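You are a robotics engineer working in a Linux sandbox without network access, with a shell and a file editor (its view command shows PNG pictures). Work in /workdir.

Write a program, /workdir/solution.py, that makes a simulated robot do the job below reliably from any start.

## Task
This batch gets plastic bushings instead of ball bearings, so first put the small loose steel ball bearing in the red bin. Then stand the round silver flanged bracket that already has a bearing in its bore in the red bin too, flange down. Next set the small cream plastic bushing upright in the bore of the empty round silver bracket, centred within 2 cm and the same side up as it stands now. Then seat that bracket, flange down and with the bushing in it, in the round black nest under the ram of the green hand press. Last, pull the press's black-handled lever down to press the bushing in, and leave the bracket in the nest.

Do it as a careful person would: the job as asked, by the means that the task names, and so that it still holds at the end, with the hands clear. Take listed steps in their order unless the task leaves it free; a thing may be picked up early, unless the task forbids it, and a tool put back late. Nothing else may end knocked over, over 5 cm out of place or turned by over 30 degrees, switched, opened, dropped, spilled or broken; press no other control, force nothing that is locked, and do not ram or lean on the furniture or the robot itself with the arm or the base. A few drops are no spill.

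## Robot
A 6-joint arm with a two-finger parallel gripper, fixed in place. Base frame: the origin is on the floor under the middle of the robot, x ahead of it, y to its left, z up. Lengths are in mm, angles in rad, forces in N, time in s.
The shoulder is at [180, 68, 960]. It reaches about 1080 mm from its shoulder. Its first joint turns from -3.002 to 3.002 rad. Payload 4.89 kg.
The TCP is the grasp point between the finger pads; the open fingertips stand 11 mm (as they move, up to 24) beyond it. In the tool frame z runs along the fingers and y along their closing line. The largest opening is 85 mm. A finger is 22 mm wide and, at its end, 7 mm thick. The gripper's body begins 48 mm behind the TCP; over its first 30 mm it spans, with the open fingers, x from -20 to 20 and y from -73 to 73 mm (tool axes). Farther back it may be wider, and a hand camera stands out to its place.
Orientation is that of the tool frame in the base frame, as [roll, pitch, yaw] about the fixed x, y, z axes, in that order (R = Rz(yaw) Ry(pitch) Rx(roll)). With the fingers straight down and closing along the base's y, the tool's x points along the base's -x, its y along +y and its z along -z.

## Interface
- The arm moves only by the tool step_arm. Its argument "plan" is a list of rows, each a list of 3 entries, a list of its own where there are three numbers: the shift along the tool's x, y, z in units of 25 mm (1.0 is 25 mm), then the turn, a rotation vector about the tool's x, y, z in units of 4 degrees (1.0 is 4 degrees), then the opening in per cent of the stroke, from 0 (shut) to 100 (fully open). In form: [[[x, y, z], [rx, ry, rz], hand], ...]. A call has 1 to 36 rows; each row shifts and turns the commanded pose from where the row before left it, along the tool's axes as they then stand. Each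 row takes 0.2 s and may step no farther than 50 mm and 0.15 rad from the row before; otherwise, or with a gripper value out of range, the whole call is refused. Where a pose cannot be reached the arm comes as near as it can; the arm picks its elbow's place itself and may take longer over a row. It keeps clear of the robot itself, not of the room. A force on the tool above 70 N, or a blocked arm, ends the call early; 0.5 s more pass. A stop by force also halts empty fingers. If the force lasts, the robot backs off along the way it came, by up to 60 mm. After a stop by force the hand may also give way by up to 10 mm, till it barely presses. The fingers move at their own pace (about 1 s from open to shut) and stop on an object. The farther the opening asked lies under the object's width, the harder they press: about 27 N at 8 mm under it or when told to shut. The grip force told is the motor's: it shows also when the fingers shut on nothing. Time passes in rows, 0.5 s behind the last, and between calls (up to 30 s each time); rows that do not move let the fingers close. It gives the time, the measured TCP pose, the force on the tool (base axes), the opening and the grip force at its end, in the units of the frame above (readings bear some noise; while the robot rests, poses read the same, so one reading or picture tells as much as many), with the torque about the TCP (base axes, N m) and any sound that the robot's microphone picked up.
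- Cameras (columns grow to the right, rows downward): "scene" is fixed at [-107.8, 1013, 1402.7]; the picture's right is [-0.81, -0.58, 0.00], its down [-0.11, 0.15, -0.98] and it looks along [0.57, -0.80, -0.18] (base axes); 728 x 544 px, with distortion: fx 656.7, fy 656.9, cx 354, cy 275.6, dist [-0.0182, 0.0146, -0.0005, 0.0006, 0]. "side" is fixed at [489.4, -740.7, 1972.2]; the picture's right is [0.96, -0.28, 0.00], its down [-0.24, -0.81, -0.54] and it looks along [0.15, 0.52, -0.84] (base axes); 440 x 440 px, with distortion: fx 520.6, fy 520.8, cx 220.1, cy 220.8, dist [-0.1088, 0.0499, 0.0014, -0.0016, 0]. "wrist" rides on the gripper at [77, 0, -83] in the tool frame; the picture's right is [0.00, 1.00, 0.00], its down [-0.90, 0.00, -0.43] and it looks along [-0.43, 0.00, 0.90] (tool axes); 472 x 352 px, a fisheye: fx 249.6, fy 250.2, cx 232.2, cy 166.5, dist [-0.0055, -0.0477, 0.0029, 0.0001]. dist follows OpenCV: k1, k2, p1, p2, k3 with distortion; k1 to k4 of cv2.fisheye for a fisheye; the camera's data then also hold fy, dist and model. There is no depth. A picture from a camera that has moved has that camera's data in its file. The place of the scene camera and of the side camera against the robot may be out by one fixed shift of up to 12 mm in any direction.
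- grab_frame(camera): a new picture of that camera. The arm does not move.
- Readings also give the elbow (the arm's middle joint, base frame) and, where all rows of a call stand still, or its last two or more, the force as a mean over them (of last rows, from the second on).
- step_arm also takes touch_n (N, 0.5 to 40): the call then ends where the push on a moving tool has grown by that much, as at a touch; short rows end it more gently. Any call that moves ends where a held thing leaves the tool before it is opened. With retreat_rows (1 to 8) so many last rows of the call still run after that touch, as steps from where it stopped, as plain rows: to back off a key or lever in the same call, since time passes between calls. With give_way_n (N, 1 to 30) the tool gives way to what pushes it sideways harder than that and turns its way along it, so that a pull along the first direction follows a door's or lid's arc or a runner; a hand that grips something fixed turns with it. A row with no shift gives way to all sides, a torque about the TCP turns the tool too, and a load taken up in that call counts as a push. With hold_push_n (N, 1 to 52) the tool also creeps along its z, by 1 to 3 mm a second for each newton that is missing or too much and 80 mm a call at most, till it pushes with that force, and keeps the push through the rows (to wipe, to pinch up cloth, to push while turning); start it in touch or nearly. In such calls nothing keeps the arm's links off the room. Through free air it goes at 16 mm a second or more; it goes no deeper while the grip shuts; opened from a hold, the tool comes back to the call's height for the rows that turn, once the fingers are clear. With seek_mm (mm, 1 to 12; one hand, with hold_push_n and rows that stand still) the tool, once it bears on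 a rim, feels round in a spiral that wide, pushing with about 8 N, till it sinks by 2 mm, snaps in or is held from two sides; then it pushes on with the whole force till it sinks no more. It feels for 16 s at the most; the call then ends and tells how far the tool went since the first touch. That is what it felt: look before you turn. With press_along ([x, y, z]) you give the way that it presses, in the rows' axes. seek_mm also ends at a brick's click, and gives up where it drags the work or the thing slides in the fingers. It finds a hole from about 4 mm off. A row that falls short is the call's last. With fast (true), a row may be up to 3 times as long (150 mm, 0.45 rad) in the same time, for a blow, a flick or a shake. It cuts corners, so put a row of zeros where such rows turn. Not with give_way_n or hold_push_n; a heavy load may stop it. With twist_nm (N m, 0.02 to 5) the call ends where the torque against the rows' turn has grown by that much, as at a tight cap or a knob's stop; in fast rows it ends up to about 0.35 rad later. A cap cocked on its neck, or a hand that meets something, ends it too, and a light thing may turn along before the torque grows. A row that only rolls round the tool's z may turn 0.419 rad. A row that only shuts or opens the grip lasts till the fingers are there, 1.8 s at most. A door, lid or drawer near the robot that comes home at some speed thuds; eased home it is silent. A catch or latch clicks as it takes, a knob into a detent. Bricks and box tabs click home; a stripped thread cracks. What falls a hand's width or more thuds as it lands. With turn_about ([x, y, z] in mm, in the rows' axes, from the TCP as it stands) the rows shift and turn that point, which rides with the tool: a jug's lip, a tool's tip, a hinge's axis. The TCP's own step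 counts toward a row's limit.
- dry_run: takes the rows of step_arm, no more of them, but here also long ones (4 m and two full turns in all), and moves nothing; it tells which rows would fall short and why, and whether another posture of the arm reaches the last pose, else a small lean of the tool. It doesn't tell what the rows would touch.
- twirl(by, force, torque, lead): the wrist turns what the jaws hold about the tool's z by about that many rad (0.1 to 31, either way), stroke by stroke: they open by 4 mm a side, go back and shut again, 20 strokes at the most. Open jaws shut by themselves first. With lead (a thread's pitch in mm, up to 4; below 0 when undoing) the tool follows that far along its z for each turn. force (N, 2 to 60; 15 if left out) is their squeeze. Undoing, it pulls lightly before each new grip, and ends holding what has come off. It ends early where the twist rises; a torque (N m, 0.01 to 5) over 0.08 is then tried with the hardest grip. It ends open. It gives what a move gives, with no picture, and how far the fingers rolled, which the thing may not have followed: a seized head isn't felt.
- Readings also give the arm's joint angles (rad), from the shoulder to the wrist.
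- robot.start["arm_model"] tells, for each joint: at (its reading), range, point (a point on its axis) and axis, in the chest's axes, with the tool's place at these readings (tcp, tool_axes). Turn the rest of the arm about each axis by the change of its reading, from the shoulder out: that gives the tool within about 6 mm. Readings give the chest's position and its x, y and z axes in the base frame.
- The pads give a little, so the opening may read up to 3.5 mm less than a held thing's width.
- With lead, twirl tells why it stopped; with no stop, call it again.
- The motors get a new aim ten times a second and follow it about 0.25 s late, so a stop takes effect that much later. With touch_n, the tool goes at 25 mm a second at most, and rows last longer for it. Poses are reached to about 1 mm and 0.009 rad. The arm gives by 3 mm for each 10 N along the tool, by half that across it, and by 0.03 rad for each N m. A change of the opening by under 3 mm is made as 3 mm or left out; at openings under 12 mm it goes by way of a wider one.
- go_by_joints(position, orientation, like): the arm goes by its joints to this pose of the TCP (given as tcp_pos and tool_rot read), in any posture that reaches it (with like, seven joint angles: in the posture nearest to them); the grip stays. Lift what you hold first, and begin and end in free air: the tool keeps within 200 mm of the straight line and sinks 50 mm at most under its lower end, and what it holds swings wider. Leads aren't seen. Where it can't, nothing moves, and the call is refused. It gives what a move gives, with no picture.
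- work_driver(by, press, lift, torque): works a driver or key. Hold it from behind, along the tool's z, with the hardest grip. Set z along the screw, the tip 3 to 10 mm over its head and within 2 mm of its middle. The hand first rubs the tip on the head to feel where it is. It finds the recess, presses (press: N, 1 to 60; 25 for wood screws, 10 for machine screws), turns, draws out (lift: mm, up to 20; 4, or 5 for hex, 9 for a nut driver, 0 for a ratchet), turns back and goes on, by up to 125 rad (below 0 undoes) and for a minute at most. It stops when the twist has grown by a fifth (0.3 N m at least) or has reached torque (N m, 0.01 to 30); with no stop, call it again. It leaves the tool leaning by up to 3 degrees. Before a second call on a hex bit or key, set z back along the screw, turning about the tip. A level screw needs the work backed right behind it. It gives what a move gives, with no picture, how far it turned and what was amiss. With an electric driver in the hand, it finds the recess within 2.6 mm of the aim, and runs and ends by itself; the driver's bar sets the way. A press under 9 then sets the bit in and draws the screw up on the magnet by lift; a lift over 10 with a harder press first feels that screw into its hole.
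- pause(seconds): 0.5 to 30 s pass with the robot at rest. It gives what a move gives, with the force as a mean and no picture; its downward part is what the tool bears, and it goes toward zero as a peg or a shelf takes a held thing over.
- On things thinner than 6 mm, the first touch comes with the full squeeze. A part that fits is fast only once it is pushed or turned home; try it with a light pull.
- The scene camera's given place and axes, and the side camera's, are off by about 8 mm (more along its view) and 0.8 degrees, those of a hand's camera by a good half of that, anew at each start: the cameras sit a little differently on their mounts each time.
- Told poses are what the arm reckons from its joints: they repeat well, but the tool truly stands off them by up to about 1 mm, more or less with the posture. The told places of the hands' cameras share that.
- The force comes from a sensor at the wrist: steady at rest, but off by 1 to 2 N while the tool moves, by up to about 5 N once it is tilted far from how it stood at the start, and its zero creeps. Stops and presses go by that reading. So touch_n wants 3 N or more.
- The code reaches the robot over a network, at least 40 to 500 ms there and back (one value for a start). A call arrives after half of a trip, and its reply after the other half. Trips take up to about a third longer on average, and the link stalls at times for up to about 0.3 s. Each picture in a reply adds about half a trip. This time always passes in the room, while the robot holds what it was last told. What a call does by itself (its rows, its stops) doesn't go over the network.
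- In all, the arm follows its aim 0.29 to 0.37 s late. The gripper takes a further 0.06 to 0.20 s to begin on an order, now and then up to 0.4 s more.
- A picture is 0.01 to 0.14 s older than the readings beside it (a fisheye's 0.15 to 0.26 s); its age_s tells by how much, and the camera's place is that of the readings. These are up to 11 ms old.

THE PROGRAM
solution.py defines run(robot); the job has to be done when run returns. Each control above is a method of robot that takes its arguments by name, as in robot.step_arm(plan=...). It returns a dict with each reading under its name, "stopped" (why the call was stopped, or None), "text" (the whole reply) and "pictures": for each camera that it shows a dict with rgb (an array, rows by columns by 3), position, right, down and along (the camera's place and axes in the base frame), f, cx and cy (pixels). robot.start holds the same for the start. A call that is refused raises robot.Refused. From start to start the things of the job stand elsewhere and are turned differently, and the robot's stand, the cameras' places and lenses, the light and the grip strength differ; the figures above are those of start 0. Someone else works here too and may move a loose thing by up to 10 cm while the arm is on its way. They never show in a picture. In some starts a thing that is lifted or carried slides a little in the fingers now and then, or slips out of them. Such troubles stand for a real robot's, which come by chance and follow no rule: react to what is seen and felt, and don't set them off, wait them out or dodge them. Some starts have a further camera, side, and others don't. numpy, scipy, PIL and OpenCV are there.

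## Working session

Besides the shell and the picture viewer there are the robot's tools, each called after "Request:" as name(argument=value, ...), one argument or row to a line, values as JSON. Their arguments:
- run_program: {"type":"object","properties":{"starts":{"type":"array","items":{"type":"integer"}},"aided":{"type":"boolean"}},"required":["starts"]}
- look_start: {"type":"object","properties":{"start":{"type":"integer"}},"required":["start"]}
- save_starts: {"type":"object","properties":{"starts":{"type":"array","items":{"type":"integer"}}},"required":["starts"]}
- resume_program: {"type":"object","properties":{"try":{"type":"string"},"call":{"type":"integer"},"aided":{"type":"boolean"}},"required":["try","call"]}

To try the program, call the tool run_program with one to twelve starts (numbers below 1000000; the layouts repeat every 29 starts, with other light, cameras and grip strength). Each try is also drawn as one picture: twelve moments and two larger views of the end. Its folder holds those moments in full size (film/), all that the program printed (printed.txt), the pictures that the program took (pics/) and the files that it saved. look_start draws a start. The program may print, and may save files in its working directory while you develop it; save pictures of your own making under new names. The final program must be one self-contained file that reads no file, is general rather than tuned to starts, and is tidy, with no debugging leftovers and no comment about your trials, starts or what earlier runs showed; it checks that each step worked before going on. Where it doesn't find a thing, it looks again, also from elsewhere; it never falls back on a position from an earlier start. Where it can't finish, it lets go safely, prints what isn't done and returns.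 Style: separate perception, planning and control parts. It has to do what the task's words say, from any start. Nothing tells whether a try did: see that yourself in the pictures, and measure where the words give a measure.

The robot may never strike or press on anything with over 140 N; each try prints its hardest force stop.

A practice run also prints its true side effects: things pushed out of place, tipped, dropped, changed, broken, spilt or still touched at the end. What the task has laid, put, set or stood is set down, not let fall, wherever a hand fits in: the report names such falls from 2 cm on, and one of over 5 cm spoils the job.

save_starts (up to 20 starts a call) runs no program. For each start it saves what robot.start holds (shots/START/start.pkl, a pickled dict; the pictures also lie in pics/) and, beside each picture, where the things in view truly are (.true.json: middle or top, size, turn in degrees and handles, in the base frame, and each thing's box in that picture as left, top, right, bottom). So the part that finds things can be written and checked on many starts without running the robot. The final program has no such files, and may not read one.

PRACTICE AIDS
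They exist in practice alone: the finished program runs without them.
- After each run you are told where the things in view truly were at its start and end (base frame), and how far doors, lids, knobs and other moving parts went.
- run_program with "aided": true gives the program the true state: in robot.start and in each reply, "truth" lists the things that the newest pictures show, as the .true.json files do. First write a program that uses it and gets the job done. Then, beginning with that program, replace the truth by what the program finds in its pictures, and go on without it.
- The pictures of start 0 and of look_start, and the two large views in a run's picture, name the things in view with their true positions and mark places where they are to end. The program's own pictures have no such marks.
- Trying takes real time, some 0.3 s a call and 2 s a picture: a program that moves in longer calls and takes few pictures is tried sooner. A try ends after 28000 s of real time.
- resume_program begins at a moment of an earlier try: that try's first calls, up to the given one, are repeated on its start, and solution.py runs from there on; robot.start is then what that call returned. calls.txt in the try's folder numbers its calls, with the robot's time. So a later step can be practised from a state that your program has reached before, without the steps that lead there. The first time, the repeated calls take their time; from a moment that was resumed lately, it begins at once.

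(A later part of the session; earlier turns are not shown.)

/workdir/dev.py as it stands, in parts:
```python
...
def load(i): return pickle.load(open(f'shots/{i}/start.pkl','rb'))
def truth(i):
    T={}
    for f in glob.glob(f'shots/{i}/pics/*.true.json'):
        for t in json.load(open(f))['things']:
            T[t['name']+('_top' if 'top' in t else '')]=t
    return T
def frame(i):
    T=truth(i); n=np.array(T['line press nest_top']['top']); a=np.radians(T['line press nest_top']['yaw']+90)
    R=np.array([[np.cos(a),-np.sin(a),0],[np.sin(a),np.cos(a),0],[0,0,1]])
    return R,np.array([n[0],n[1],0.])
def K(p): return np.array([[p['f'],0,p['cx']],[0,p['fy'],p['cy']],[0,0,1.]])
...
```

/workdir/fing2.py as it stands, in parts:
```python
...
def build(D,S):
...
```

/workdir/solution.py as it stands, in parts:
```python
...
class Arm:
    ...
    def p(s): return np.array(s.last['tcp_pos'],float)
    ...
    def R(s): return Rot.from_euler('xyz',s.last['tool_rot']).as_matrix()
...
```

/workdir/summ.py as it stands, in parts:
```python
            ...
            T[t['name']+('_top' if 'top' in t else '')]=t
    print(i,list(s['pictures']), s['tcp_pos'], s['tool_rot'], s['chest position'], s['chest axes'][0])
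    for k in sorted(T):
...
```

View /workdir/v/a.png

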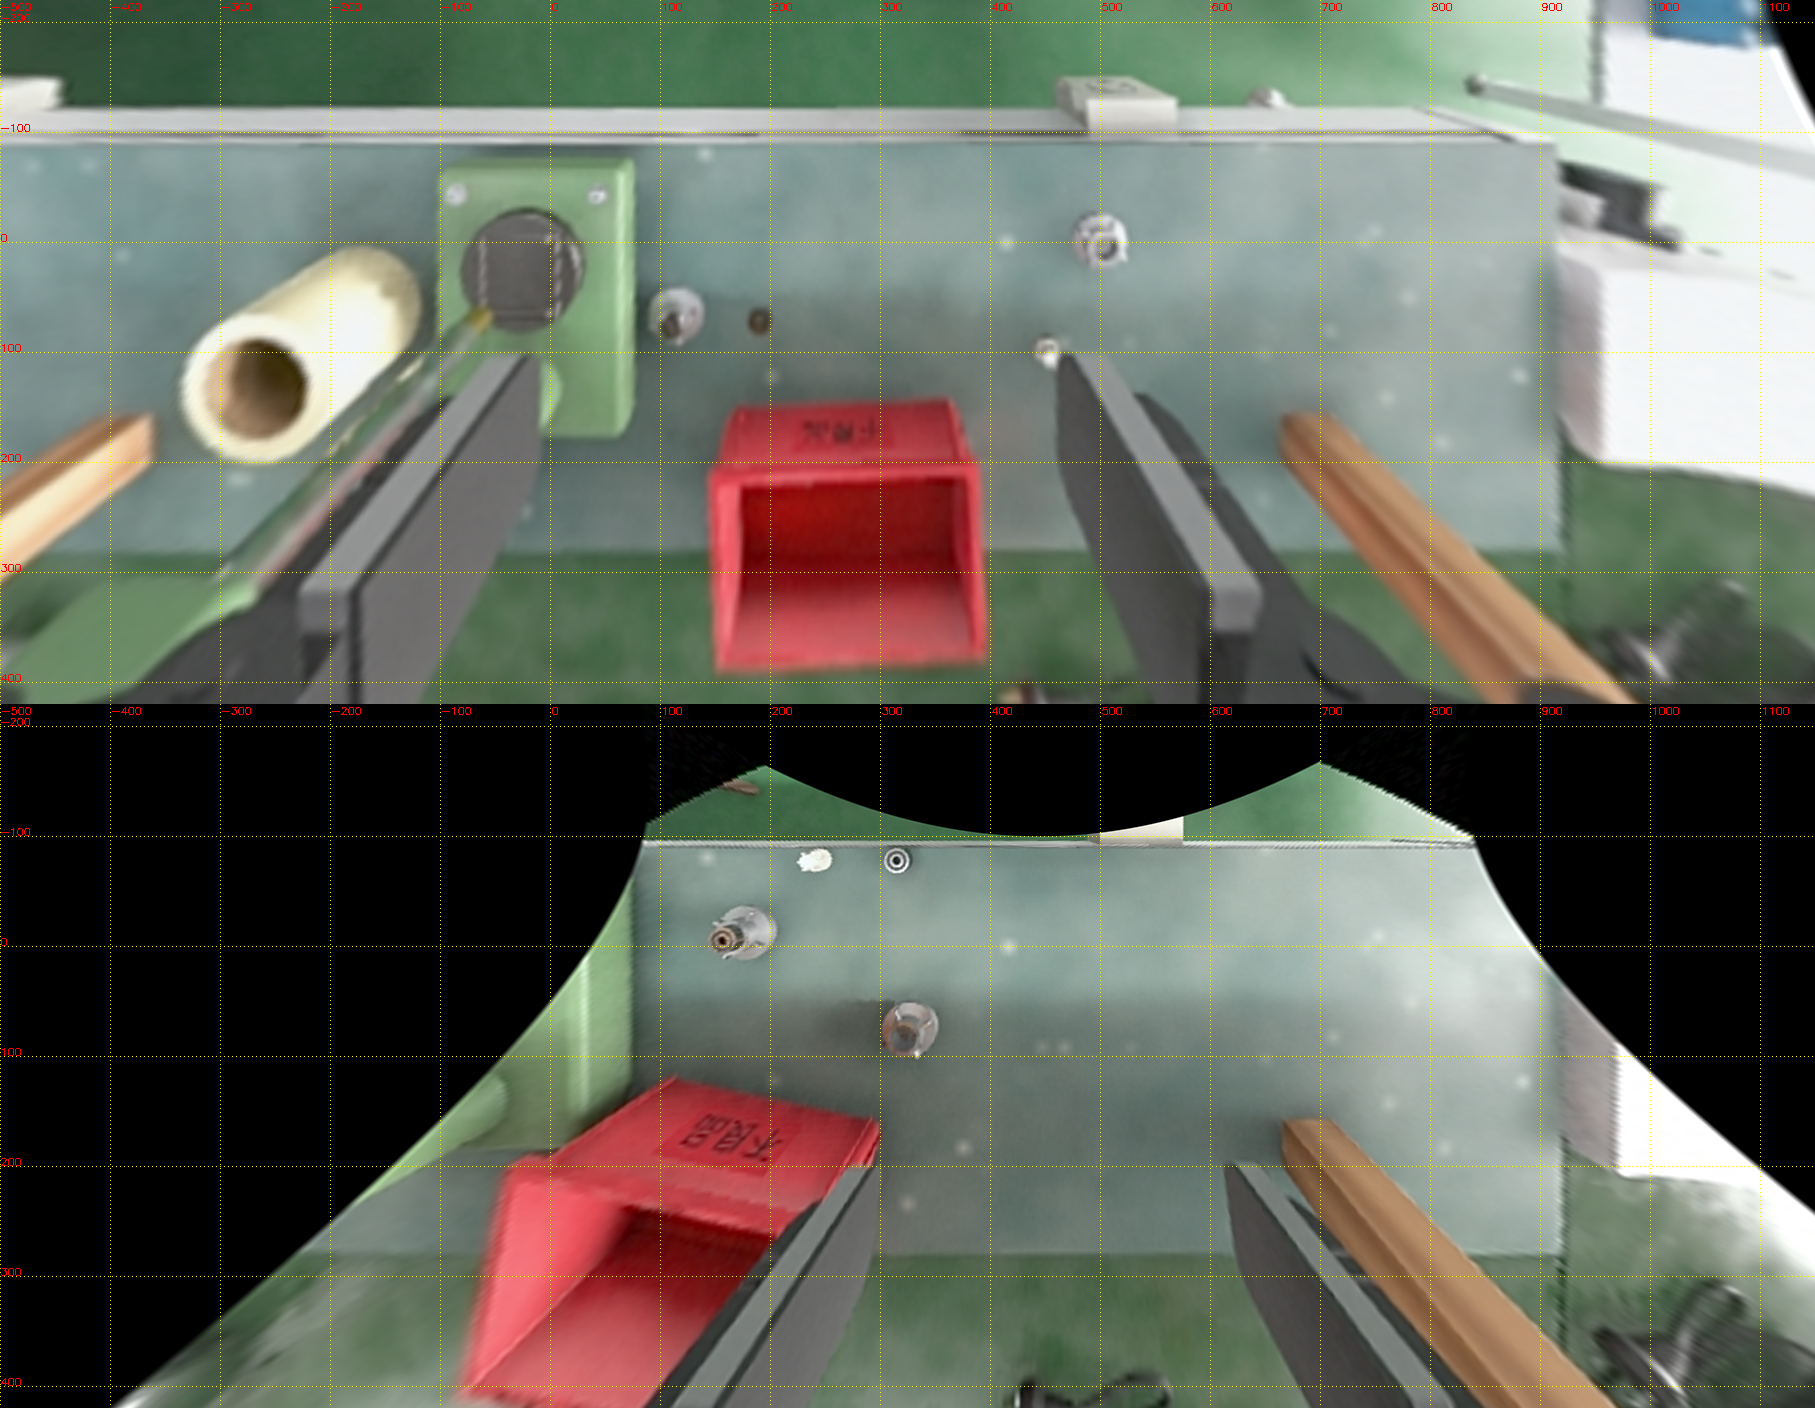

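View /workdir/v/b.png

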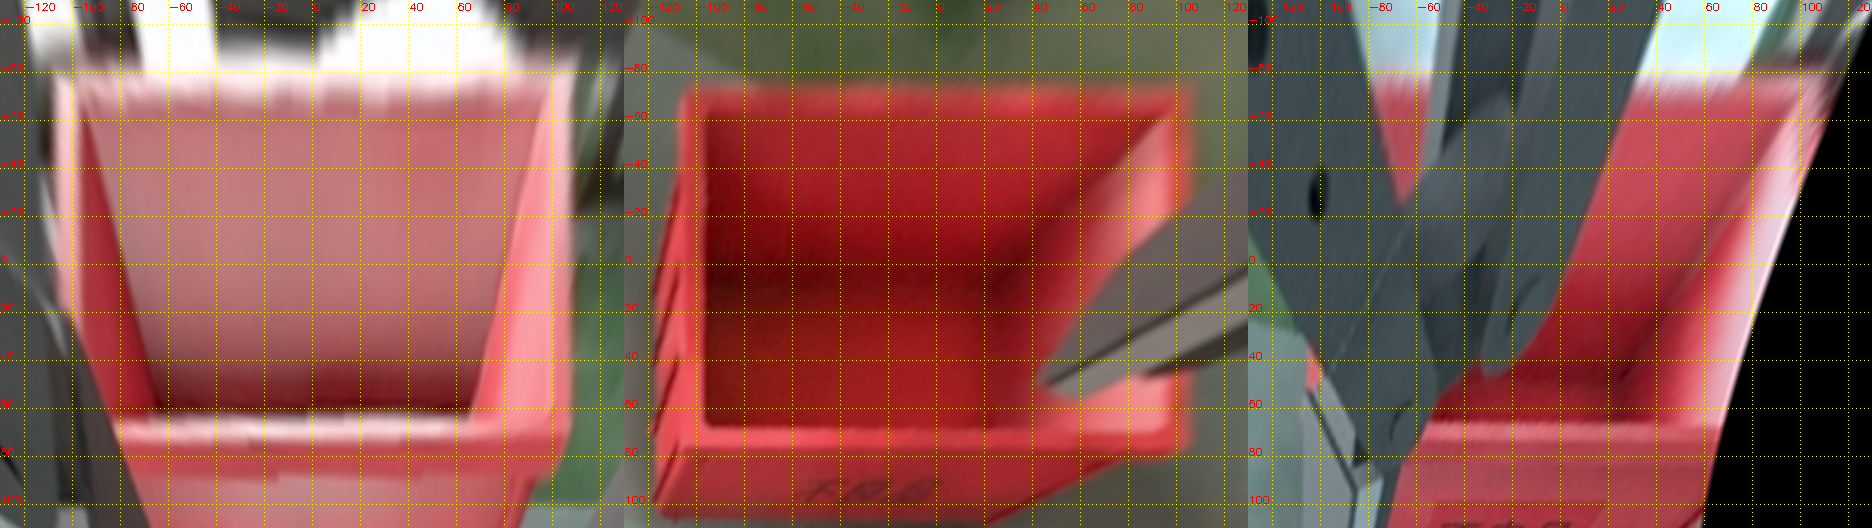

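```bash
mkdir -p /workdir/src; cd /workdir
cat > src/a_geometry.py <<'E'
"""Change a hand press station over from ball bearings to plastic bushings.

The loose bearing and the loaded bracket go in the red bin, the bushing goes in the empty
bracket, that bracket goes in the press's nest, and the lever is pulled.

The file has four parts: shapes, perception, planning and control. Lengths are in mm and angles
in rad, in the robot's base frame. The press's own frame has its origin on the floor under the
nest, its first axis pointing into the bench and its second axis to the left.
"""
from dataclasses import dataclass, field

import cv2
import numpy as np
from scipy.optimize import least_squares
from scipy.spatial.transform import Rotation


class Trouble(Exception):
    """A step cannot go on as planned."""


# ======================================================================================
# Shapes
# ======================================================================================

DEG = np.pi / 180
UP = np.array([0.0, 0.0, 1.0])

BENCH_Z = 750.0
BENCH_DEPTH = (-90.0, 280.0)
BENCH_LENGTH = (-480.0, 915.0)
PRESS_BASE_Z = 785.0
NEST_Z, NEST_RADIUS, NEST_RIM = 800.0, 48.0, 6.0
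LEVER_PIVOT = np.array([30.0, -55.0, 1100.0])
LEVER_LEAN, LEVER_TRAVEL = 10 * DEG, 100 * DEG
HANDLE_REACH, HANDLE_RADIUS = 260.0, 14.0
BIN_OUTER, BIN_INNER = np.array([106.0, 76.0]), np.array([96.0, 66.0])
BIN_FLOOR_Z, BIN_RIM_Z = 753.0, 825.0
TAPE_RADIUS, TAPE_TOP_Z = 53.0, 847.0
BOSS_HEIGHT, BORE_FLOOR = 16.0, 4.0

# Fixed things in the press's frame: spans along its three axes, and the corner radius.
PRESS_BLOCKS = [
    ((-80, 160), (-80, 80), (BENCH_Z, PRESS_BASE_Z), 5),      # base
    ((-70, -54), (-70, -54), (PRESS_BASE_Z, 795), 8),         # bolt
    ((-70, -54), (54, 70), (PRESS_BASE_Z, 795), 8),           # bolt
    ((-48, 48), (-48, 48), (PRESS_BASE_Z, NEST_Z), 48),       # nest
    ((78, 134), (-28, 28), (PRESS_BASE_Z, 842), 28),          # collar
    ((87, 125), (-19, 19), (842, 1216), 19),                  # column
    ((-11, 11), (-11, 11), (855, 1196), 11),                  # ram
    ((-32, 152), (-34, 34), (1050, 1152), 5),                 # head
    ((8, 52), (-70, -30), (1078, 1122), 0),                   # lever hub
]
LEVER_BLOCKS = [
    ((22, 58), (-62, -48), (1100, 1210), 0),
    ((40, 76), (-62, -48), (1210, 1300), 0),
    ((50, 98), (-70, -40), (1300, 1406), 0),
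]
SHELF_BLOCKS = [
    ((115, 900), (-460, 765), (1248, 1288), 0),               # board
    ((115, 900), (700, 765), (1198, 1250), 0),                # side beam
    ((115, 900), (-460, -395), (1198, 1250), 0),              # side beam
    ((180, 900), (-450, 740), (1288, 1490), 0),               # instruments
    ((156, 210), (660, 715), (BENCH_Z, 1250), 0),             # leg
    ((156, 210), (-410, -355), (BENCH_Z, 1250), 0),           # leg
    ((345, 900), (-900, 1400), (BENCH_Z, 800), 0),            # goods on the conveyor
]


@dataclass(frozen=True)
class Kind:
    """A kind of loose part, and how the fingers take it."""
    label: str
    radius: float
    height: float
    widths: tuple        # the range of openings that mean it is held
    opening: float       # opening of the fingers around it
    tip_height: float    # height of the fingertips over its foot


BEARING = Kind("ball bearing", 11.0, 8.0, (18.5, 24.0), 34.0, 2.0)
LOADED = Kind("loaded bracket", 24.0, 22.0, (25.5, 33.5), 42.0, 6.0)
BUSHING = Kind("bushing", 10.0, 16.0, (16.0, 22.0), 32.0, 8.0)
EMPTY = Kind("empty bracket", 24.0, 16.0, (25.5, 33.5), 42.0, 6.0)
KINDS = (BEARING, LOADED, BUSHING, EMPTY)


def unit(vectors):
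    return vectors / np.maximum(np.linalg.norm(vectors, axis=-1, keepdims=True), 1e-9)


def wrap(angle):
    return (angle + np.pi) % (2 * np.pi) - np.pi


def turn_z(angle):
    return Rotation.from_rotvec(angle * UP).as_matrix()


@dataclass
class Frame:
    """A place and a turn on the floor plan; heights are those of the base frame."""
    x: float
    y: float
    yaw: float

    @property
    def origin(self):
        return np.array([self.x, self.y, 0.0])

    def to_base(self, points):
        return np.asarray(points, float) @ turn_z(self.yaw).T + self.origin

    def to_local(self, points):
        return (np.asarray(points, float) - self.origin) @ turn_z(self.yaw)


@dataclass
class Scene:
    """What is known of the work place. Parts are kept as the middle of their foot."""
    press: Frame = None
    bin: Frame = None
    tape: Frame = None
    parts: dict = field(default_factory=dict)


E
cat > src/c_planning.py <<'E'
# ======================================================================================
# Planning
# ======================================================================================
# A pose is [x, y, z, heading, tilt, roll] of the TCP. With no tilt the fingers point down;
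# a tilt leans them forward along the heading, with the camera trailing below; the roll turns
# the tool about its own axis. Paths run straight in these six numbers, so that a held part
# stays upright between two poses of equal tilt.

FINGERS_DOWN = np.diag([-1.0, 1.0, -1.0])
STROKE = 85.0
TRAVEL_MARGIN = 16.0     # room kept around the robot on its way
WORK_MARGIN = 3.0        # room kept around the hand at a part
HOVER = 34.0             # height of the last look over a grasp
NEST_TILT = 45 * DEG     # keeps the hand clear of both the bench and the ram


def make_pose(position, heading, tilt=0.0, roll=0.0):
    return np.array([*position, heading, tilt, roll], float)


def shifted(pose, shift):
    return pose + np.concatenate([shift, np.zeros(3)])


def tool_axes(poses):
    poses = np.asarray(poses)
    angles = poses[..., 3:] * [1, -1, -1]
    return Rotation.from_euler("ZYZ", angles).as_matrix() @ FINGERS_DOWN


def poses_from_axes(positions, axes):
    """Poses for a run of well tilted tool frames, with no jumps in their angles."""
    heading, tilt, roll = Rotation.from_matrix(axes @ FINGERS_DOWN).as_euler("ZYZ").T
    angles = np.column_stack([wrap(heading + np.pi), tilt, wrap(np.pi - roll)])
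    return np.hstack([positions, np.unwrap(angles, axis=0)])


def sample_path(corners, stride, turn):
    """Poses along a path, at most a stride and a turn apart."""
    poses = [corners[0]]
    for start, end in zip(corners, corners[1:]):
        change = end - start
        count = max(np.linalg.norm(change[:3]) / stride, np.abs(change[3:]).sum() / turn, 1)
        poses.extend(np.linspace(start, end, int(np.ceil(count)) + 1)[1:])
    return np.array(poses)


def fingertip_reach(opening):
    """How far the fingertips stand beyond the TCP; the fingers swing on parallel links."""
    return np.sqrt(57.15 ** 2 - (opening / 2 - 5.7) ** 2) - 33.25


def grip_point(kind, tilt):
    """Where the middle of a held part's foot lies, in the tool's frame."""
    corner = 10.0 * np.clip(tilt / (30 * DEG), -1, 1)
    lowest = np.array([corner, 0.0, fingertip_reach(np.mean(kind.widths))])
    rise = kind.tip_height + (11.0 - abs(corner)) * abs(np.sin(tilt))
    return lowest + rise * np.array([np.sin(tilt), 0.0, np.cos(tilt)])


def pose_holding(foot, heading, tilt, in_hand):
    """The pose that puts a part, lying at in_hand in the tool's frame, on a given spot."""
    pose = make_pose(foot, heading, tilt)
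    return shifted(pose, -tool_axes(pose) @ in_hand)


def hand_spheres(opening):
    """Spheres [x, y, z, radius] that fill the hand, in the tool's frame."""
    gap, tip = opening / 2, fingertip_reach(opening)
    side = [(x, gap + 3.5, tip - back, 3.5)
            for x in (-8, -2.7, 2.7, 8) for back in (3.2, 8, 14, 20, 27, 34)]
    side += [(0, gap + 6.5, tip - back, 7) for back in (14, 22, 31)]
    knuckle = np.linspace((gap + 7.5, tip - 47), (12.7, -82), 4)
    side += [(x, y, z, 8) for x in (-12, 0, 12) for y, z in knuckle]
    link = np.linspace((gap + 26, tip - 50), (55 + 0.11 * opening, -66 - 0.3 * opening), 6)
    side += [(x, y, z, 7.5) for x in (-7, 7) for y, z in [*link, (gap + 17, tip - 48)]]
    side += [(0, 16, -63, 16), (0, 28, -82, 16), (-45, 8, -97, 12), (-45, 8, -116, 12),
             (83, 5, -102, 20), (25, 10, -108, 12), (10, 25, -108, 12), (-10, 25, -108, 12)]
    middle = [(55, 0, -120, 12)] + [(0, 0, z, 40) for z in (-125, -150, -175, -200)]
    return np.vstack([side, np.array(side) * [1, -1, 1, 1], middle])


def part_spheres(kind, tilt, in_hand):
    """Spheres that fill a held part, in the tool's frame."""
    angles = np.arange(12) * 30 * DEG
    ring = np.column_stack([np.cos(angles), np.sin(angles), np.zeros(12)])
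    points = np.vstack([ring * (kind.radius - 4) + 4 * UP, ring * 6 + (kind.height - 4) * UP])
    points = points @ tool_axes(make_pose(np.zeros(3), 0.0, tilt)) + in_hand
    return np.column_stack([points, np.full(len(points), 4.0)])


def placed_blocks(frame, blocks):
    """Upright blocks as rows of [middle, half sizes, corner radius, yaw]."""
    rows = []
    for *spans, corner in blocks:
        spans = np.array(spans, float)
        rows.append([*frame.to_base(spans.mean(1)), *np.ptp(spans, axis=1) / 2, corner, frame.yaw])
    return rows


def post(place, radius, bottom, top):
    return [place[0], place[1], (bottom + top) / 2, radius, radius, (top - bottom) / 2, radius, 0]


def obstacles(scene, without=(), lever=True):
    """Everything that stands on or over the bench, but for the parts named."""
    rows = placed_blocks(scene.press, PRESS_BLOCKS + SHELF_BLOCKS + LEVER_BLOCKS * lever)
    if scene.bin:
        (long, wide), (inner_long, inner_wide) = BIN_OUTER, BIN_INNER
        height = (BENCH_Z, BIN_RIM_Z)
        rows += placed_blocks(scene.bin, [
            ((-long, long), (inner_wide, wide), height, 0),
            ((-long, long), (-wide, -inner_wide), height, 0),
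            ((inner_long, long), (-wide, wide), height, 0),
            ((-long, -inner_long), (-wide, wide), height, 0)])
    if scene.tape:
        rows.append(post(scene.tape.origin, TAPE_RADIUS + 2, BENCH_Z, TAPE_TOP_Z))
    for kind, foot in scene.parts.items():
        if kind not in without:
            rows.append(post(foot, kind.radius, foot[2], foot[2] + min(kind.height, 8)))
            rows.append(post(foot, min(kind.radius, 16), foot[2], foot[2] + kind.height))
    return np.array(rows)


def distance_to_blocks(centres, radii, blocks, horizon=60.0):
    """The least gap between each set of spheres and the blocks, counted up to a horizon."""
    gaps = np.full(centres.shape[:2], horizon)
    for x, y, z, half_x, half_y, half_z, corner, yaw in blocks:
        over = np.abs(centres[..., 2] - z) - half_z
        near = over - radii < gaps
        cos, sin = np.cos(yaw), np.sin(yaw)
        dx, dy, over = centres[..., 0][near] - x, centres[..., 1][near] - y, over[near]
        along = np.abs(cos * dx + sin * dy) - half_x + corner
        across = np.abs(cos * dy - sin * dx) - half_y + corner
        beside = (np.hypot(np.maximum(along, 0), np.maximum(across, 0))
                  + np.minimum(np.maximum(along, across), 0) - corner)
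        gap = (np.hypot(np.maximum(beside, 0), np.maximum(over, 0))
               + np.minimum(np.maximum(beside, over), 0))
        gaps[near] = np.minimum(gaps[near], gap - np.broadcast_to(radii, near.shape)[near])
    return gaps.min(1)


class Kinematics:
    """The arm in the posture it starts in: elbow up, wrist beside the forearm."""

    def __init__(self, start):
        model = start["arm_model"]
        base, shoulder, _, elbow, wrist, knuckle, flange = np.array(model["point"], float)
        sideways, outward = np.array(model["axis"][1]), -np.array(model["axis"][5])
        self.base = np.array(start["chest position"]) + base
        self.upper_arm = np.linalg.norm(np.cross(elbow - shoulder, sideways))
        self.forearm = np.linalg.norm(np.cross(wrist - elbow, sideways))
        self.offsets = [(point - base) @ sideways for point in (shoulder, elbow, knuckle)]
        self.wrist_link = (flange - knuckle) @ outward
        self.tool_length = (model["tcp"] - knuckle) @ np.array(model["tool_axes"][2])
        self.limits = np.delete(np.array(model["range"]), 2, axis=0) + [0.12, -0.12]
        self.limits[2, 0] = 0.3                      # elbow short of stretched
        self.limits[4] = 0.35, np.pi - 0.35          # wrist short of its singular line

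    def solve(self, poses):
        """Joint angles, whether they are allowed, and spheres that fill the arm's links."""
        axes = tool_axes(poses)
        centre = poses[:, :3] - self.tool_length * axes[:, :, 2] - self.base
        spread = self.offsets[2] / np.maximum(np.hypot(centre[:, 0], centre[:, 1]), 1e-6)
        swing = wrap(np.arctan2(centre[:, 1], centre[:, 0]) - np.arcsin(np.minimum(spread, 1)))
        radial = np.column_stack([np.cos(swing), np.sin(swing), np.zeros(len(swing))])
        sideways = np.cross(UP, radial)
        outward = unit(np.cross(axes[:, :, 2], sideways))
        knuckle = centre - self.wrist_link * outward
        out, high = (knuckle * radial).sum(1), knuckle[:, 2]
        fold = ((out ** 2 + high ** 2 - self.upper_arm ** 2 - self.forearm ** 2)
                / (2 * self.upper_arm * self.forearm))
        bend = np.arccos(np.clip(fold, -1, 1))
        lean = np.arctan2(out, high) - np.arctan2(
            self.forearm * np.sin(bend), self.upper_arm + self.forearm * np.cos(bend))
        pitch = np.arctan2(-outward[:, 2], (outward * radial).sum(1))
        joints = np.column_stack([
            swing, lean, bend, wrap(lean + bend - pitch - 1.8) + 1.8,
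            np.arccos(np.clip((axes[:, :, 2] * sideways).sum(1), -1, 1)),
            np.arctan2(-(axes[:, :, 1] * outward).sum(1), -(axes[:, :, 0] * outward).sum(1))])
        allowed = ((joints > self.limits[:, 0]) & (joints < self.limits[:, 1])).all(1)
        allowed &= spread < 0.7

        upper = self.upper_arm * (np.sin(lean)[:, None] * radial + np.cos(lean)[:, None] * UP)
        shoulder, elbow = self.offsets[0] * sideways, upper + self.offsets[1] * sideways
        wrist = knuckle + (self.offsets[1] - self.offsets[2]) * sideways
        links = [(shoulder + upper / 2, shoulder + upper, 4, 68), (elbow, elbow, 1, 68),
                 (elbow, wrist, 10, 50), (wrist - 12 * sideways, knuckle + 8 * sideways, 5, 50),
                 (knuckle - 14 * outward, centre, 4, 48),
                 (centre - 14 * axes[:, :, 2], centre + 20 * axes[:, :, 2], 2, 48)]
        centres = np.concatenate([np.linspace(a, b, n, axis=1) for a, b, n, _ in links], axis=1)
        radii = np.concatenate([np.full(n, radius) for _, _, n, radius in links])
        return joints, allowed, centres + self.base, radii

    def unwound(self, pose, like):
        """The same pose, its angles chosen so that the last joint need not pass its stop."""
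        joints = self.solve(np.array([pose, like]))[0]
        pose = pose.copy()
        pose[5] = like[5] + wrap(pose[5] - like[5])
        wound = [q[5] - q[0] + p[3] - p[5] for q, p in zip(joints, (pose, like))]
        pose[3] -= 2 * np.pi * np.round((wound[0] - wound[1]) / (2 * np.pi))
        return pose

    def bearing_of(self, point):
        """The heading that points from the robot to a place."""
        return np.arctan2(point[1] - self.base[1], point[0] - self.base[0])


class Planner:
    """Chooses grasps, places and ways that the arm reaches with room to spare."""

    def __init__(self, kinematics, scene):
        self.arm, self.scene = kinematics, scene
        self.random = np.random.default_rng(0)

    def room(self, poses, spheres, blocks, floor=None):
        """The least gap around the robot at each pose; far below zero where out of reach."""
        poses = np.atleast_2d(poses)
        gaps = np.full(len(poses), -1000.0)
        _, allowed, links, link_radii = self.arm.solve(poses)
        for chosen in np.array_split(np.flatnonzero(allowed), 1 + allowed.sum() // 400):
            if not len(chosen):
                continue
            hand = (poses[chosen, None, :3]
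                    + spheres[:, :3] @ tool_axes(poses[chosen]).transpose(0, 2, 1))
            centres = np.concatenate([hand, links[chosen]], axis=1)
            radii = np.concatenate([spheres[:, 3], link_radii])
            gap = distance_to_blocks(centres, radii, blocks)
            to_forearm = np.linalg.norm(hand[:, ::6, None] - links[chosen, None, :13], axis=3)
            gap = np.minimum(gap, to_forearm.min((1, 2)) - 80)
            over_bench = centres[..., 2] - radii - BENCH_Z
            if floor is None:
                over_bench = over_bench[:, radii > 10]
            gaps[chosen] = np.minimum(gap, over_bench.min(1) + (floor or 0.0))
        return gaps

    def room_along(self, corners, spheres, blocks, floor=None):
        poses = sample_path(corners, 12.0, 0.08)
        if len(poses) > 1 and np.abs(np.diff(self.arm.solve(poses)[0], axis=0)).max() > 0.45:
            return -1000.0
        return self.room(poses, spheres, blocks, floor).min()

    def room_in_descent(self, poses, spheres, blocks, heights):
        """The least gap on the way straight down to each pose."""
        gaps = self.room(poses, spheres, blocks)
        for height in heights:
            open_ = gaps > 0
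            if open_.any():
                above = shifted(poses[open_], height * UP)
                gaps[open_] = np.minimum(gaps[open_], self.room(above, spheres, blocks))
        return gaps

    def merit(self, poses, gaps, enough=14.0):
        """Favours room, then an upright hand, a bent elbow and an unwound wrist."""
        joints = self.arm.solve(poses)[0]
        merit = (np.minimum(gaps, enough) - 0.12 * np.abs(poses[:, 4]) / DEG
                 - 14 * np.maximum(0.65 - joints[:, 2], 0) - 0.7 * np.abs(joints[:, 5]))
        return np.where(gaps >= WORK_MARGIN, merit, -np.inf)

    # ---- ways ----

    def lifted_clear(self, pose, spheres, blocks):
        """The lowest pose straight over this one that has room to travel."""
        stack = np.array([shifted(pose, height * UP) for height in np.arange(0, 170, 8.0)])
        gaps = self.room(stack, spheres, blocks, floor=0.0)
        blocked = np.flatnonzero(gaps < min(gaps[0], WORK_MARGIN) - 2)
        gaps = np.minimum(gaps[:blocked[0]] if len(blocked) else gaps, TRAVEL_MARGIN + 3)
        best = int(np.argmax(gaps))
        return stack[best], gaps[best]

    def way(self, start, goal, spheres, blocks):
        """Corners of a free path from one pose to another."""
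        goal = self.arm.unwound(goal, start)
        first, first_gap = self.lifted_clear(start, spheres, blocks)
        last, last_gap = self.lifted_clear(goal, spheres, blocks)
        if last_gap < WORK_MARGIN:
            raise Trouble("the place is out of reach")
        margin = min(TRAVEL_MARGIN, first_gap - 1, last_gap - 1)
        for detours in (self.plain_detours(first, last), self.random_detours(first, last)):
            for between in sorted(detours, key=lambda via: self.length([first, *via, last])):
                if between and self.room(np.array(between), spheres, blocks, 0.0).min() < margin:
                    continue
                if self.room_along([first, *between, last], spheres, blocks, 0.0) >= margin:
                    return [start, first, *between, last, goal]
        raise Trouble("no free way was found")

    @staticmethod
    def length(corners):
        steps = np.diff(corners, axis=0)
        return np.linalg.norm(steps[:, :3], axis=1).sum() + 12 * (np.abs(steps).sum(1) > 1).sum()

    def plain_detours(self, first, last):
        """Ways that rise, draw back from the press and the shelf, or do both."""
        press = self.scene.press

        def moved(pose, height, depth):
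            u, v, z = press.to_local(pose[:3])
            return make_pose(press.to_base([min(u, depth), v, max(z, height)]), *pose[3:])

        yield []
        for height in (0, 835, 865, 895, 930, 980):
            for depth in (np.inf, 40, -40, -120, -200, -280):
                rise, sink = moved(first, height, np.inf), moved(last, height, np.inf)
                out, back = moved(first, height, depth), moved(last, height, depth)
                yield from ([rise, out, back, sink], [rise, out, sink], [rise, back, sink])

    def random_detours(self, first, last):
        for _ in range(250):
            between = [first + share * (last - first) for share in np.sort(self.random.random(2))]
            for pose in between:
                pose[:4] += self.random.normal([0, 0, 60, 0], [130, 130, 80, 0.4])
            yield between

    # ---- grasps and places ----

    def best_headings(self, kind, foot, tilt, in_hand=None, without=()):
        """Poses that hold a part on a spot with a given tilt, and their merits."""
        in_hand = grip_point(kind, tilt) if in_hand is None else in_hand
        headings = self.arm.bearing_of(foot) + np.arange(-180, 180, 7.5) * DEG
        poses = np.array([pose_holding(foot, heading, tilt, in_hand) for heading in headings])
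        blocks = obstacles(self.scene, without=(kind, *without))
        gaps = self.room_in_descent(poses, hand_spheres(kind.opening), blocks, (15, HOVER, 60, 95))
        return poses, self.merit(poses, gaps)

    def bin_places(self, kind, tilt, in_hand=None, keep_off=()):
        """Spots in the bin for a part held with a given tilt: poses, merits and the spots."""
        in_hand = grip_point(kind, tilt) if in_hand is None else in_hand
        span = BIN_INNER - kind.radius - 12
        spots = self.scene.bin.to_base([(u, v, BIN_FLOOR_Z)
                                        for u in np.linspace(-span[0], span[0], 7)
                                        for v in np.linspace(-span[1], span[1], 5)])
        for other in keep_off:
            spots = spots[np.linalg.norm(spots - other, axis=1) > 48]
        headings = self.scene.bin.yaw + np.arange(0, 360, 15) * DEG
        turned = np.array([pose_holding(np.zeros(3), h, tilt, in_hand) for h in headings])
        spots = np.repeat(spots, len(turned), axis=0)
        poses = np.tile(turned, (len(spots) // len(turned), 1))
        poses[:, :3] += spots
        spheres = np.vstack([hand_spheres(kind.opening), part_spheres(kind, tilt, in_hand)])
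        blocks = obstacles(self.scene, without=(kind,))
        gaps = self.room_in_descent(poses, spheres, blocks, (40, 95))
        return poses, self.merit(poses, gaps, enough=18.0), spots

    def grasp(self, kind, merit_of_place, tilts=(0, 8, 15, 22, -8, -15, -22, 30, -30)):
        """The grasp that does best over both taking the part and setting it down."""
        best, best_merit = None, -np.inf
        for tilt in np.array(tilts) * DEG:
            poses, merits = self.best_headings(kind, self.scene.parts[kind], tilt)
            if merits.max() > best_merit:
                merit = min(merits.max(), merit_of_place(tilt))
                if merit > best_merit:
                    best, best_merit = poses[np.argmax(merits)], merit
        if best is None:
            raise Trouble(f"the hand has no room to take the {kind.label}")
        return best

    def free_spots(self, kind):
        """Open places on the bench, in front of the shelf, the roomiest first."""
        spots = self.scene.press.to_base([(u, v, BENCH_Z) for u in (-30, 10, 50)
                                          for v in range(150, 620, 30)])
        blocks = obstacles(self.scene, without=(kind,))
        gaps = distance_to_blocks(spots[:, None] + 6 * UP, np.zeros(1), blocks, horizon=110.0)
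        away = np.linalg.norm(spots - self.scene.parts.get(kind, spots[0]), axis=1)
        order = np.argsort(0.03 * away - gaps)
        return spots[order][gaps[order] > kind.radius + 15]

    def nest_approach(self, in_hand):
        """Poses before the press, over the nest and seated in it, for the held bracket."""
        press = self.scene.press
        spheres = hand_spheres(EMPTY.opening)
        blocks = obstacles(self.scene, without=(EMPTY, BUSHING))
        best, best_merit = None, -np.inf
        for offset in np.arange(-60, 31, 10) * DEG:
            heading = press.yaw + offset
            seated = pose_holding(press.to_base([0, 0, NEST_Z]), heading, NEST_TILT, in_hand)
            over = shifted(seated, (NEST_RIM + 7) * UP)
            before = shifted(over, turn_z(heading) @ [-125, 0, 8])
            gap = self.room_along([before, over, seated], spheres, blocks)
            merit = self.merit(seated[None], np.array([gap]))[0] - 3 * abs(offset)
            if merit > best_merit:
                best, best_merit = (before, over, seated), merit
        if best is None:
            raise Trouble("the hand cannot reach the nest")
        return best

    def lever_arc(self, angles, slant, flip):
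        """Poses that follow the handle, with one finger before it and one behind."""
        press = self.scene.press
        swings = Rotation.from_rotvec(np.outer(LEVER_LEAN - angles, [0, 1, 0])).as_matrix()
        pointing = np.array([0.0, -np.sin(slant), -np.cos(slant)])
        closing = np.array([flip, 0.0, 0.0])
        grip = np.column_stack([np.cross(closing, pointing), closing, pointing])
        positions = press.to_base(LEVER_PIVOT + swings @ (HANDLE_REACH * UP - 4 * pointing))
        return poses_from_axes(positions, turn_z(press.yaw) @ swings @ grip)

    def lever_grip(self):
        """The slant of the hand to the handle, and its side up, that suit the whole pull."""
        blocks, spheres = obstacles(self.scene, lever=False), hand_spheres(60.0)
        best, best_merit = None, -np.inf
        for slant in np.arange(40, 121, 10) * DEG:
            for flip in (1, -1):
                arc = self.lever_arc(np.linspace(0, LEVER_TRAVEL, 11), slant, flip)
                corners = [backed_off(arc[0], 75), *arc]
                joints = self.arm.solve(np.array(corners))[0]
                merit = (min(self.room_along(corners, spheres, blocks), 30)
                         + 25 * np.sin(joints[:, 4]).min() - 3 * np.abs(joints[:, 5]).max()
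                         - 8 * abs(slant - 75 * DEG))
                if merit > max(best_merit, 0) and self.room_along(corners, spheres, blocks) > 8:
                    best, best_merit = (slant, flip), merit
        if best is None:
            raise Trouble("the arm cannot follow the lever")
        return best

    def viewpoint(self, target, distance, opening, prefer=None, steep=28 * DEG):
        """A pose from which the hand camera has a clear view down on a place."""
        prefer = self.scene.press.yaw if prefer is None else prefer
        poses, costs = [], []
        for offset in np.arange(-150, 151, 15) * DEG:
            for slope in steep + np.array([-20, -10, 0, 10, 20]) * DEG:
                for tilt in (0.0, 15 * DEG):
                    pose = make_pose(target, prefer + offset, tilt)
                    eye = turn_z(pose[3]) @ [-np.sin(slope), 0, np.cos(slope)] * distance
                    if -8 * DEG < slope - tilt < 40 * DEG:
                        poses.append(shifted(pose, eye - tool_axes(pose) @ HAND_CAMERA))
                        costs.append(abs(offset) + 2 * abs(slope - steep) + tilt)
        poses, blocks = np.array(poses), obstacles(self.scene)
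        gaps = self.room(poses, hand_spheres(opening), blocks, floor=0.0)
        eyes = poses[:, :3] + tool_axes(poses) @ HAND_CAMERA
        sight = np.linspace(target + 4 * UP, eyes, 30, axis=1)[:, 1:]
        tall = blocks[blocks[:, 2] + blocks[:, 5] > BENCH_Z + 30]
        hidden = np.maximum(26 - distance_to_blocks(sight, np.zeros(1), tall), 0)
        costs = np.where(gaps > TRAVEL_MARGIN + 4, np.array(costs) + 0.15 * hidden, np.inf)
        if np.isinf(costs.min()):
            raise Trouble("no place to look from")
        return poses[np.argmin(costs)]


def backed_off(pose, distance):
    return shifted(pose, -distance * tool_axes(pose)[:, 2])


E
cat > t_plan.py <<'E'
import dev,time,sys,pickle
exec(open('src/a_geometry.py').read()); HAND_CAMERA=np.array([76.85,0,-82.97]); exec(open('src/c_planning.py').read())
np.set_printoptions(suppress=True,precision=2,linewidth=170)
def scene_of(i):
    T=dev.truth(i); R,o=dev.frame(i); s=Scene(); s.press=Frame(o[0],o[1],np.arctan2(R[1,0],R[0,0]))
    b=T['red reject bin']; s.bin=Frame(*b['centre'][:2],b['yaw']*DEG); s.tape=Frame(*s.press.to_base([30,-200 if i%29==16 else -170,0])[:2],0)
    for k,n in zip(KINDS,('ball bearing','loaded bearing bracket','drive coupling','bearing bracket')): s.parts[k]=np.array([*T[n]['centre'][:2],750.])
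    return s
if __name__=='__main__':
    st=dev.load(0); K=Kinematics(st); print({k:v for k,v in vars(K).items() if k!='limits'})
    print(K.solve(np.array([make_pose(st['tcp_pos'],0),make_pose([682.4,-434.6,1339.9],0,60*DEG)]))[0],st['joint angles'],[-1.037,0.281,1.222,2.227,0.73,-0.703])
    for i in range(29):
        t0=time.time(); st=dev.load(i); s=scene_of(i); P=Planner(Kinematics(st),s); cur=make_pose(st['tcp_pos'],0); out=[]
        def d(p,k): return '(h%d t%d g%d)'%(wrap(p[3]-s.press.yaw)/DEG,round(p[4]/DEG),P.room(p,hand_spheres(k.opening),obstacles(s,(k,EMPTY) if k is BUSHING else (k,)))[0])
        def go(p,sp,wo=(),**k):
            global cur
            w=P.way(cur,p,sp,obstacles(s,wo,**k)); out.append('w%d'%(P.length(w)-np.linalg.norm(cur[:3]-p[:3]))); cur=w[-1]
        try:
            go(make_pose(s.press.to_base([-300,120,1200]),s.press.yaw),hand_spheres(85))
            for k in (BEARING,LOADED):
                g=P.grasp(k,lambda t:P.bin_places(k,t)[1].max()); go(shifted(g,HOVER*UP),hand_spheres(k.opening),(k,)); out.append(d(g,k))
                ps,m,sp=P.bin_places(k,g[4]); j=m.argmax(); go(shifted(ps[j],95*UP),np.vstack([hand_spheres(28),part_spheres(k,g[4],grip_point(k,g[4]))]),(k,)); s.parts[k]=sp[j]; out.append(d(ps[j],k))
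            k=BUSHING; b=s.parts[EMPTY]+7*UP
            g=P.grasp(k,lambda t:P.best_headings(k,b,t,without=(EMPTY,))[1].max()); go(shifted(g,HOVER*UP),hand_spheres(k.opening),(k,)); out.append(d(g,k)); del s.parts[k]
            ps,m=P.best_headings(k,b,g[4],without=(EMPTY,)); out.append(d(ps[m.argmax()],k))
            k=EMPTY; g=P.grasp(k,lambda t:100,tilts=(45,)); go(shifted(g,HOVER*UP),hand_spheres(k.opening),(k,)); out.append(d(g,k))
            a=P.nest_approach(grip_point(k,g[4])); go(a[0],np.vstack([hand_spheres(28),part_spheres(k,g[4],grip_point(k,g[4]))]),(k,)); out.append(d(a[2],k))
            sl,fl=P.lever_grip(); arc=P.lever_arc(np.linspace(0,LEVER_TRAVEL,11),sl,fl); go(backed_off(arc[0],75),hand_spheres(60)); out.append('lever %d %d g%d'%(round(sl/DEG),fl,P.room_along(arc,hand_spheres(60),obstacles(s,lever=False))))
        except Trouble as e: out.append('TROUBLE '+str(e))
        print(i,' '.join(out),'%.0fs'%(time.time()-t0),flush=True)
E
OMP_NUM_THREADS=1 python3 t_plan.py
```

```text
{'base': array([ 60. ,  -0.1, 960.1]), 'upper_arm': np.float64(424.9338289380332), 'forearm': np.float64(392.051211844843), 'offsets': [np.float64(137.99756), np.float64(7.0470200000000025), np.float64(134.01794)], 'wrist_link': np.float64(100.04026), 'tool_length': np.float64(242.0357)}
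[[-1.06  0.03  0.51  0.53  1.57  1.06]
 [-1.04  0.28  1.22  2.23  0.73  0.7 ]] [-1.058, 0.026, 0.0, 0.508, 0.534, 1.569, -1.056] [-1.037, 0.281, 1.222, 2.227, 0.73, -0.703]
0 w12 w12 (h-25 t0 g15) w70 (h-4 t0 g18) w70 (h-33 t0 g34) w69 (h11 t0 g12) w65 (h7 t0 g40) (h-17 t0 g60) w12 (h-17 t45 g23) w12 (h0 t45 g7) TROUBLE the arm cannot follow the lever 2s
1 w12 w12 (h-7 t0 g42) w66 (h19 t0 g18) w65 (h-24 t8 g18) w121 (h19 t8 g12) w64 (h1 t8 g60) (h0 t8 g22) w12 (h0 t45 g23) w71 (h0 t45 g7) TROUBLE the arm cannot follow the lever 2s
2 w12 w12 (h-23 t0 g58) w73 (h36 t0 g18) w64 (h-7 t8 g20) w123 (h50 t8 g15) w63 (h4 t0 g24) (h-6 t0 g60) w12 (h-6 t45 g23) w12 (h0 t45 g7) TROUBLE the arm cannot follow the lever 2s
3 w12 w12 (h-20 t0 g60) w65 (h4 t0 g27) w69 (h-30 t8 g27) w68 (h-9 t8 g7) w64 (h1 t8 g49) (h-35 t8 g25) w123 (h-20 t45 g23) w84 (h0 t45 g7) TROUBLE the arm cannot follow the lever 2s
4 w12 w12 (h-26 t0 g15) w72 (h-27 t0 g18) w70 (h-28 t0 g18) w70 (h-42 t0 g12) w63 (h-1 t8 g37) (h-25 t8 g21) w12 (h-25 t45 g15) w97 (h0 t45 g7) TROUBLE the arm cannot follow the lever 2s
5 w11 TROUBLE no free way was found 1s
6 w12 w12 (h-31 t0 g26) w54 (h-15 t0 g18) w79 (h-56 t30 g7) w136 (h29 t30 g10) w67 (h-30 t0 g16) (h-24 t0 g60) w32 (h-24 t45 g23) w42 (h0 t45 g7) TROUBLE the arm cannot follow the lever 1s
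7 w12 w12 (h-15 t0 g42) w70 (h-13 t0 g24) w70 (h-30 t0 g60) w61 (h-13 t0 g15) w61 (h-78 t8 g12) (h-21 t8 g22) w146 (h-21 t45 g23) w79 (h0 t45 g7) TROUBLE the arm cannot follow the lever 2s
8 w12 w12 (h-20 t0 g34) w85 (h-27 t0 g17) w90 (h-24 t15 g57) w46 (h-27 t15 g15) w40 (h-27 t0 g60) (h-11 t0 g60) w12 (h-11 t45 g23) w35 (h0 t45 g7) TROUBLE the arm cannot follow the lever 2s
9 w12 w12 (h-15 t0 g34) w69 (h-9 t0 g27) w67 (h53 t-22 g60) w123 (h-9 t-22 g9) w61 (h-19 t0 g36) (h-16 t0 g21) w12 (h-16 t45 g23) w43 (h0 t45 g7) TROUBLE the arm cannot follow the lever 2s
10 w12 TROUBLE no free way was found 1s
11 w12 w12 (h-24 t8 g25) w64 (h2 t8 g17) w132 (h75 t-22 g15) w155 (h137 t-22 g14) TROUBLE no free way was found 2s
12 w12 w12 (h0 t0 g37) w69 (h-16 t0 g18) w246 (h-39 t15 g23) w285 (h-47 t15 g15) w66 (h5 t0 g60) (h-58 t0 g14) w83 (h-73 t45 g15) TROUBLE no free way was found 2s
13 w12 w12 (h-33 t0 g14) w70 (h-13 t0 g35) w45 (h-22 t0 g43) w43 (h-73 t0 g7) w65 (h1 t0 g22) (h-8 t0 g48) w36 (h-8 t45 g23) w12 (h0 t45 g7) TROUBLE the arm cannot follow the lever 3s
14 w12 w12 (h-26 t0 g15) w73 (h6 t0 g24) TROUBLE no free way was found 2s
15 TROUBLE no free way was found 1s
16 w12 w12 (h-25 t0 g25) w41 (h-42 t0 g18) w312 (h-90 t0 g15) w399 (h2 t0 g15) w94 (h-12 t0 g60) (h-15 t0 g33) w11 (h-15 t45 g23) w12 (h0 t45 g7) TROUBLE the arm cannot follow the lever 2s
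17 w12 TROUBLE no free way was found 1s
18 w12 w12 (h-5 t8 g52) w69 (h14 t8 g12) w68 (h-34 t-8 g14) w114 (h59 t-8 g13) w72 (h3 t0 g60) (h-13 t0 g60) w12 (h-13 t45 g23) w12 (h0 t45 g7) TROUBLE the arm cannot follow the lever 2s
19 w12 w11 (h-17 t8 g60) w59 (h14 t8 g17) w63 (h55 t-22 g15) TROUBLE no free way was found 2s
20 w12 w12 (h-25 t0 g15) w66 (h-17 t0 g18) w33 (h-16 t0 g36) w42 (h-62 t0 g15) w47 (h-47 t0 g40) (h0 t0 g15) w12 (h-6 t45 g19) w78 (h0 t45 g7) TROUBLE the arm cannot follow the lever 2s
21 w12 w12 (h59 t15 g10) TROUBLE no free way was found 1s
22 w12 w12 (h-18 t15 g53) w69 (h0 t15 g18) w65 (h-7 t0 g40) w83 (h15 t0 g12) w48 (h-25 t0 g60) (h-23 t0 g60) w12 (h-23 t45 g23) w11 (h0 t45 g7) TROUBLE the arm cannot follow the lever 2s
23 TROUBLE no free way was found 1s
24 w11 TROUBLE no free way was found 1s
25 w12 TROUBLE no free way was found 1s
26 w12 w12 (h-15 t0 g27) w36 (h-4 t0 g35) w66 (h-17 t0 g59) w66 (h-65 t0 g7) w62 (h-3 t0 g49) (h-8 t0 g60) w12 (h-8 t45 g23) w11 (h0 t45 g7) TROUBLE the arm cannot follow the lever 2s
27 w12 w12 (h-7 t22 g35) w68 (h-75 t22 g16) w63 (h-11 t15 g35) w119 (h-45 t15 g7) w40 (h0 t0 g60) (h-12 t0 g60) w11 (h-12 t45 g23) w12 (h0 t45 g7) TROUBLE the arm cannot follow the lever 2s
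28 w12 w26 (h20 t0 g16) w66 (h29 t0 g18) w144 (h41 t-22 g18) TROUBLE no free way was found 2s
```

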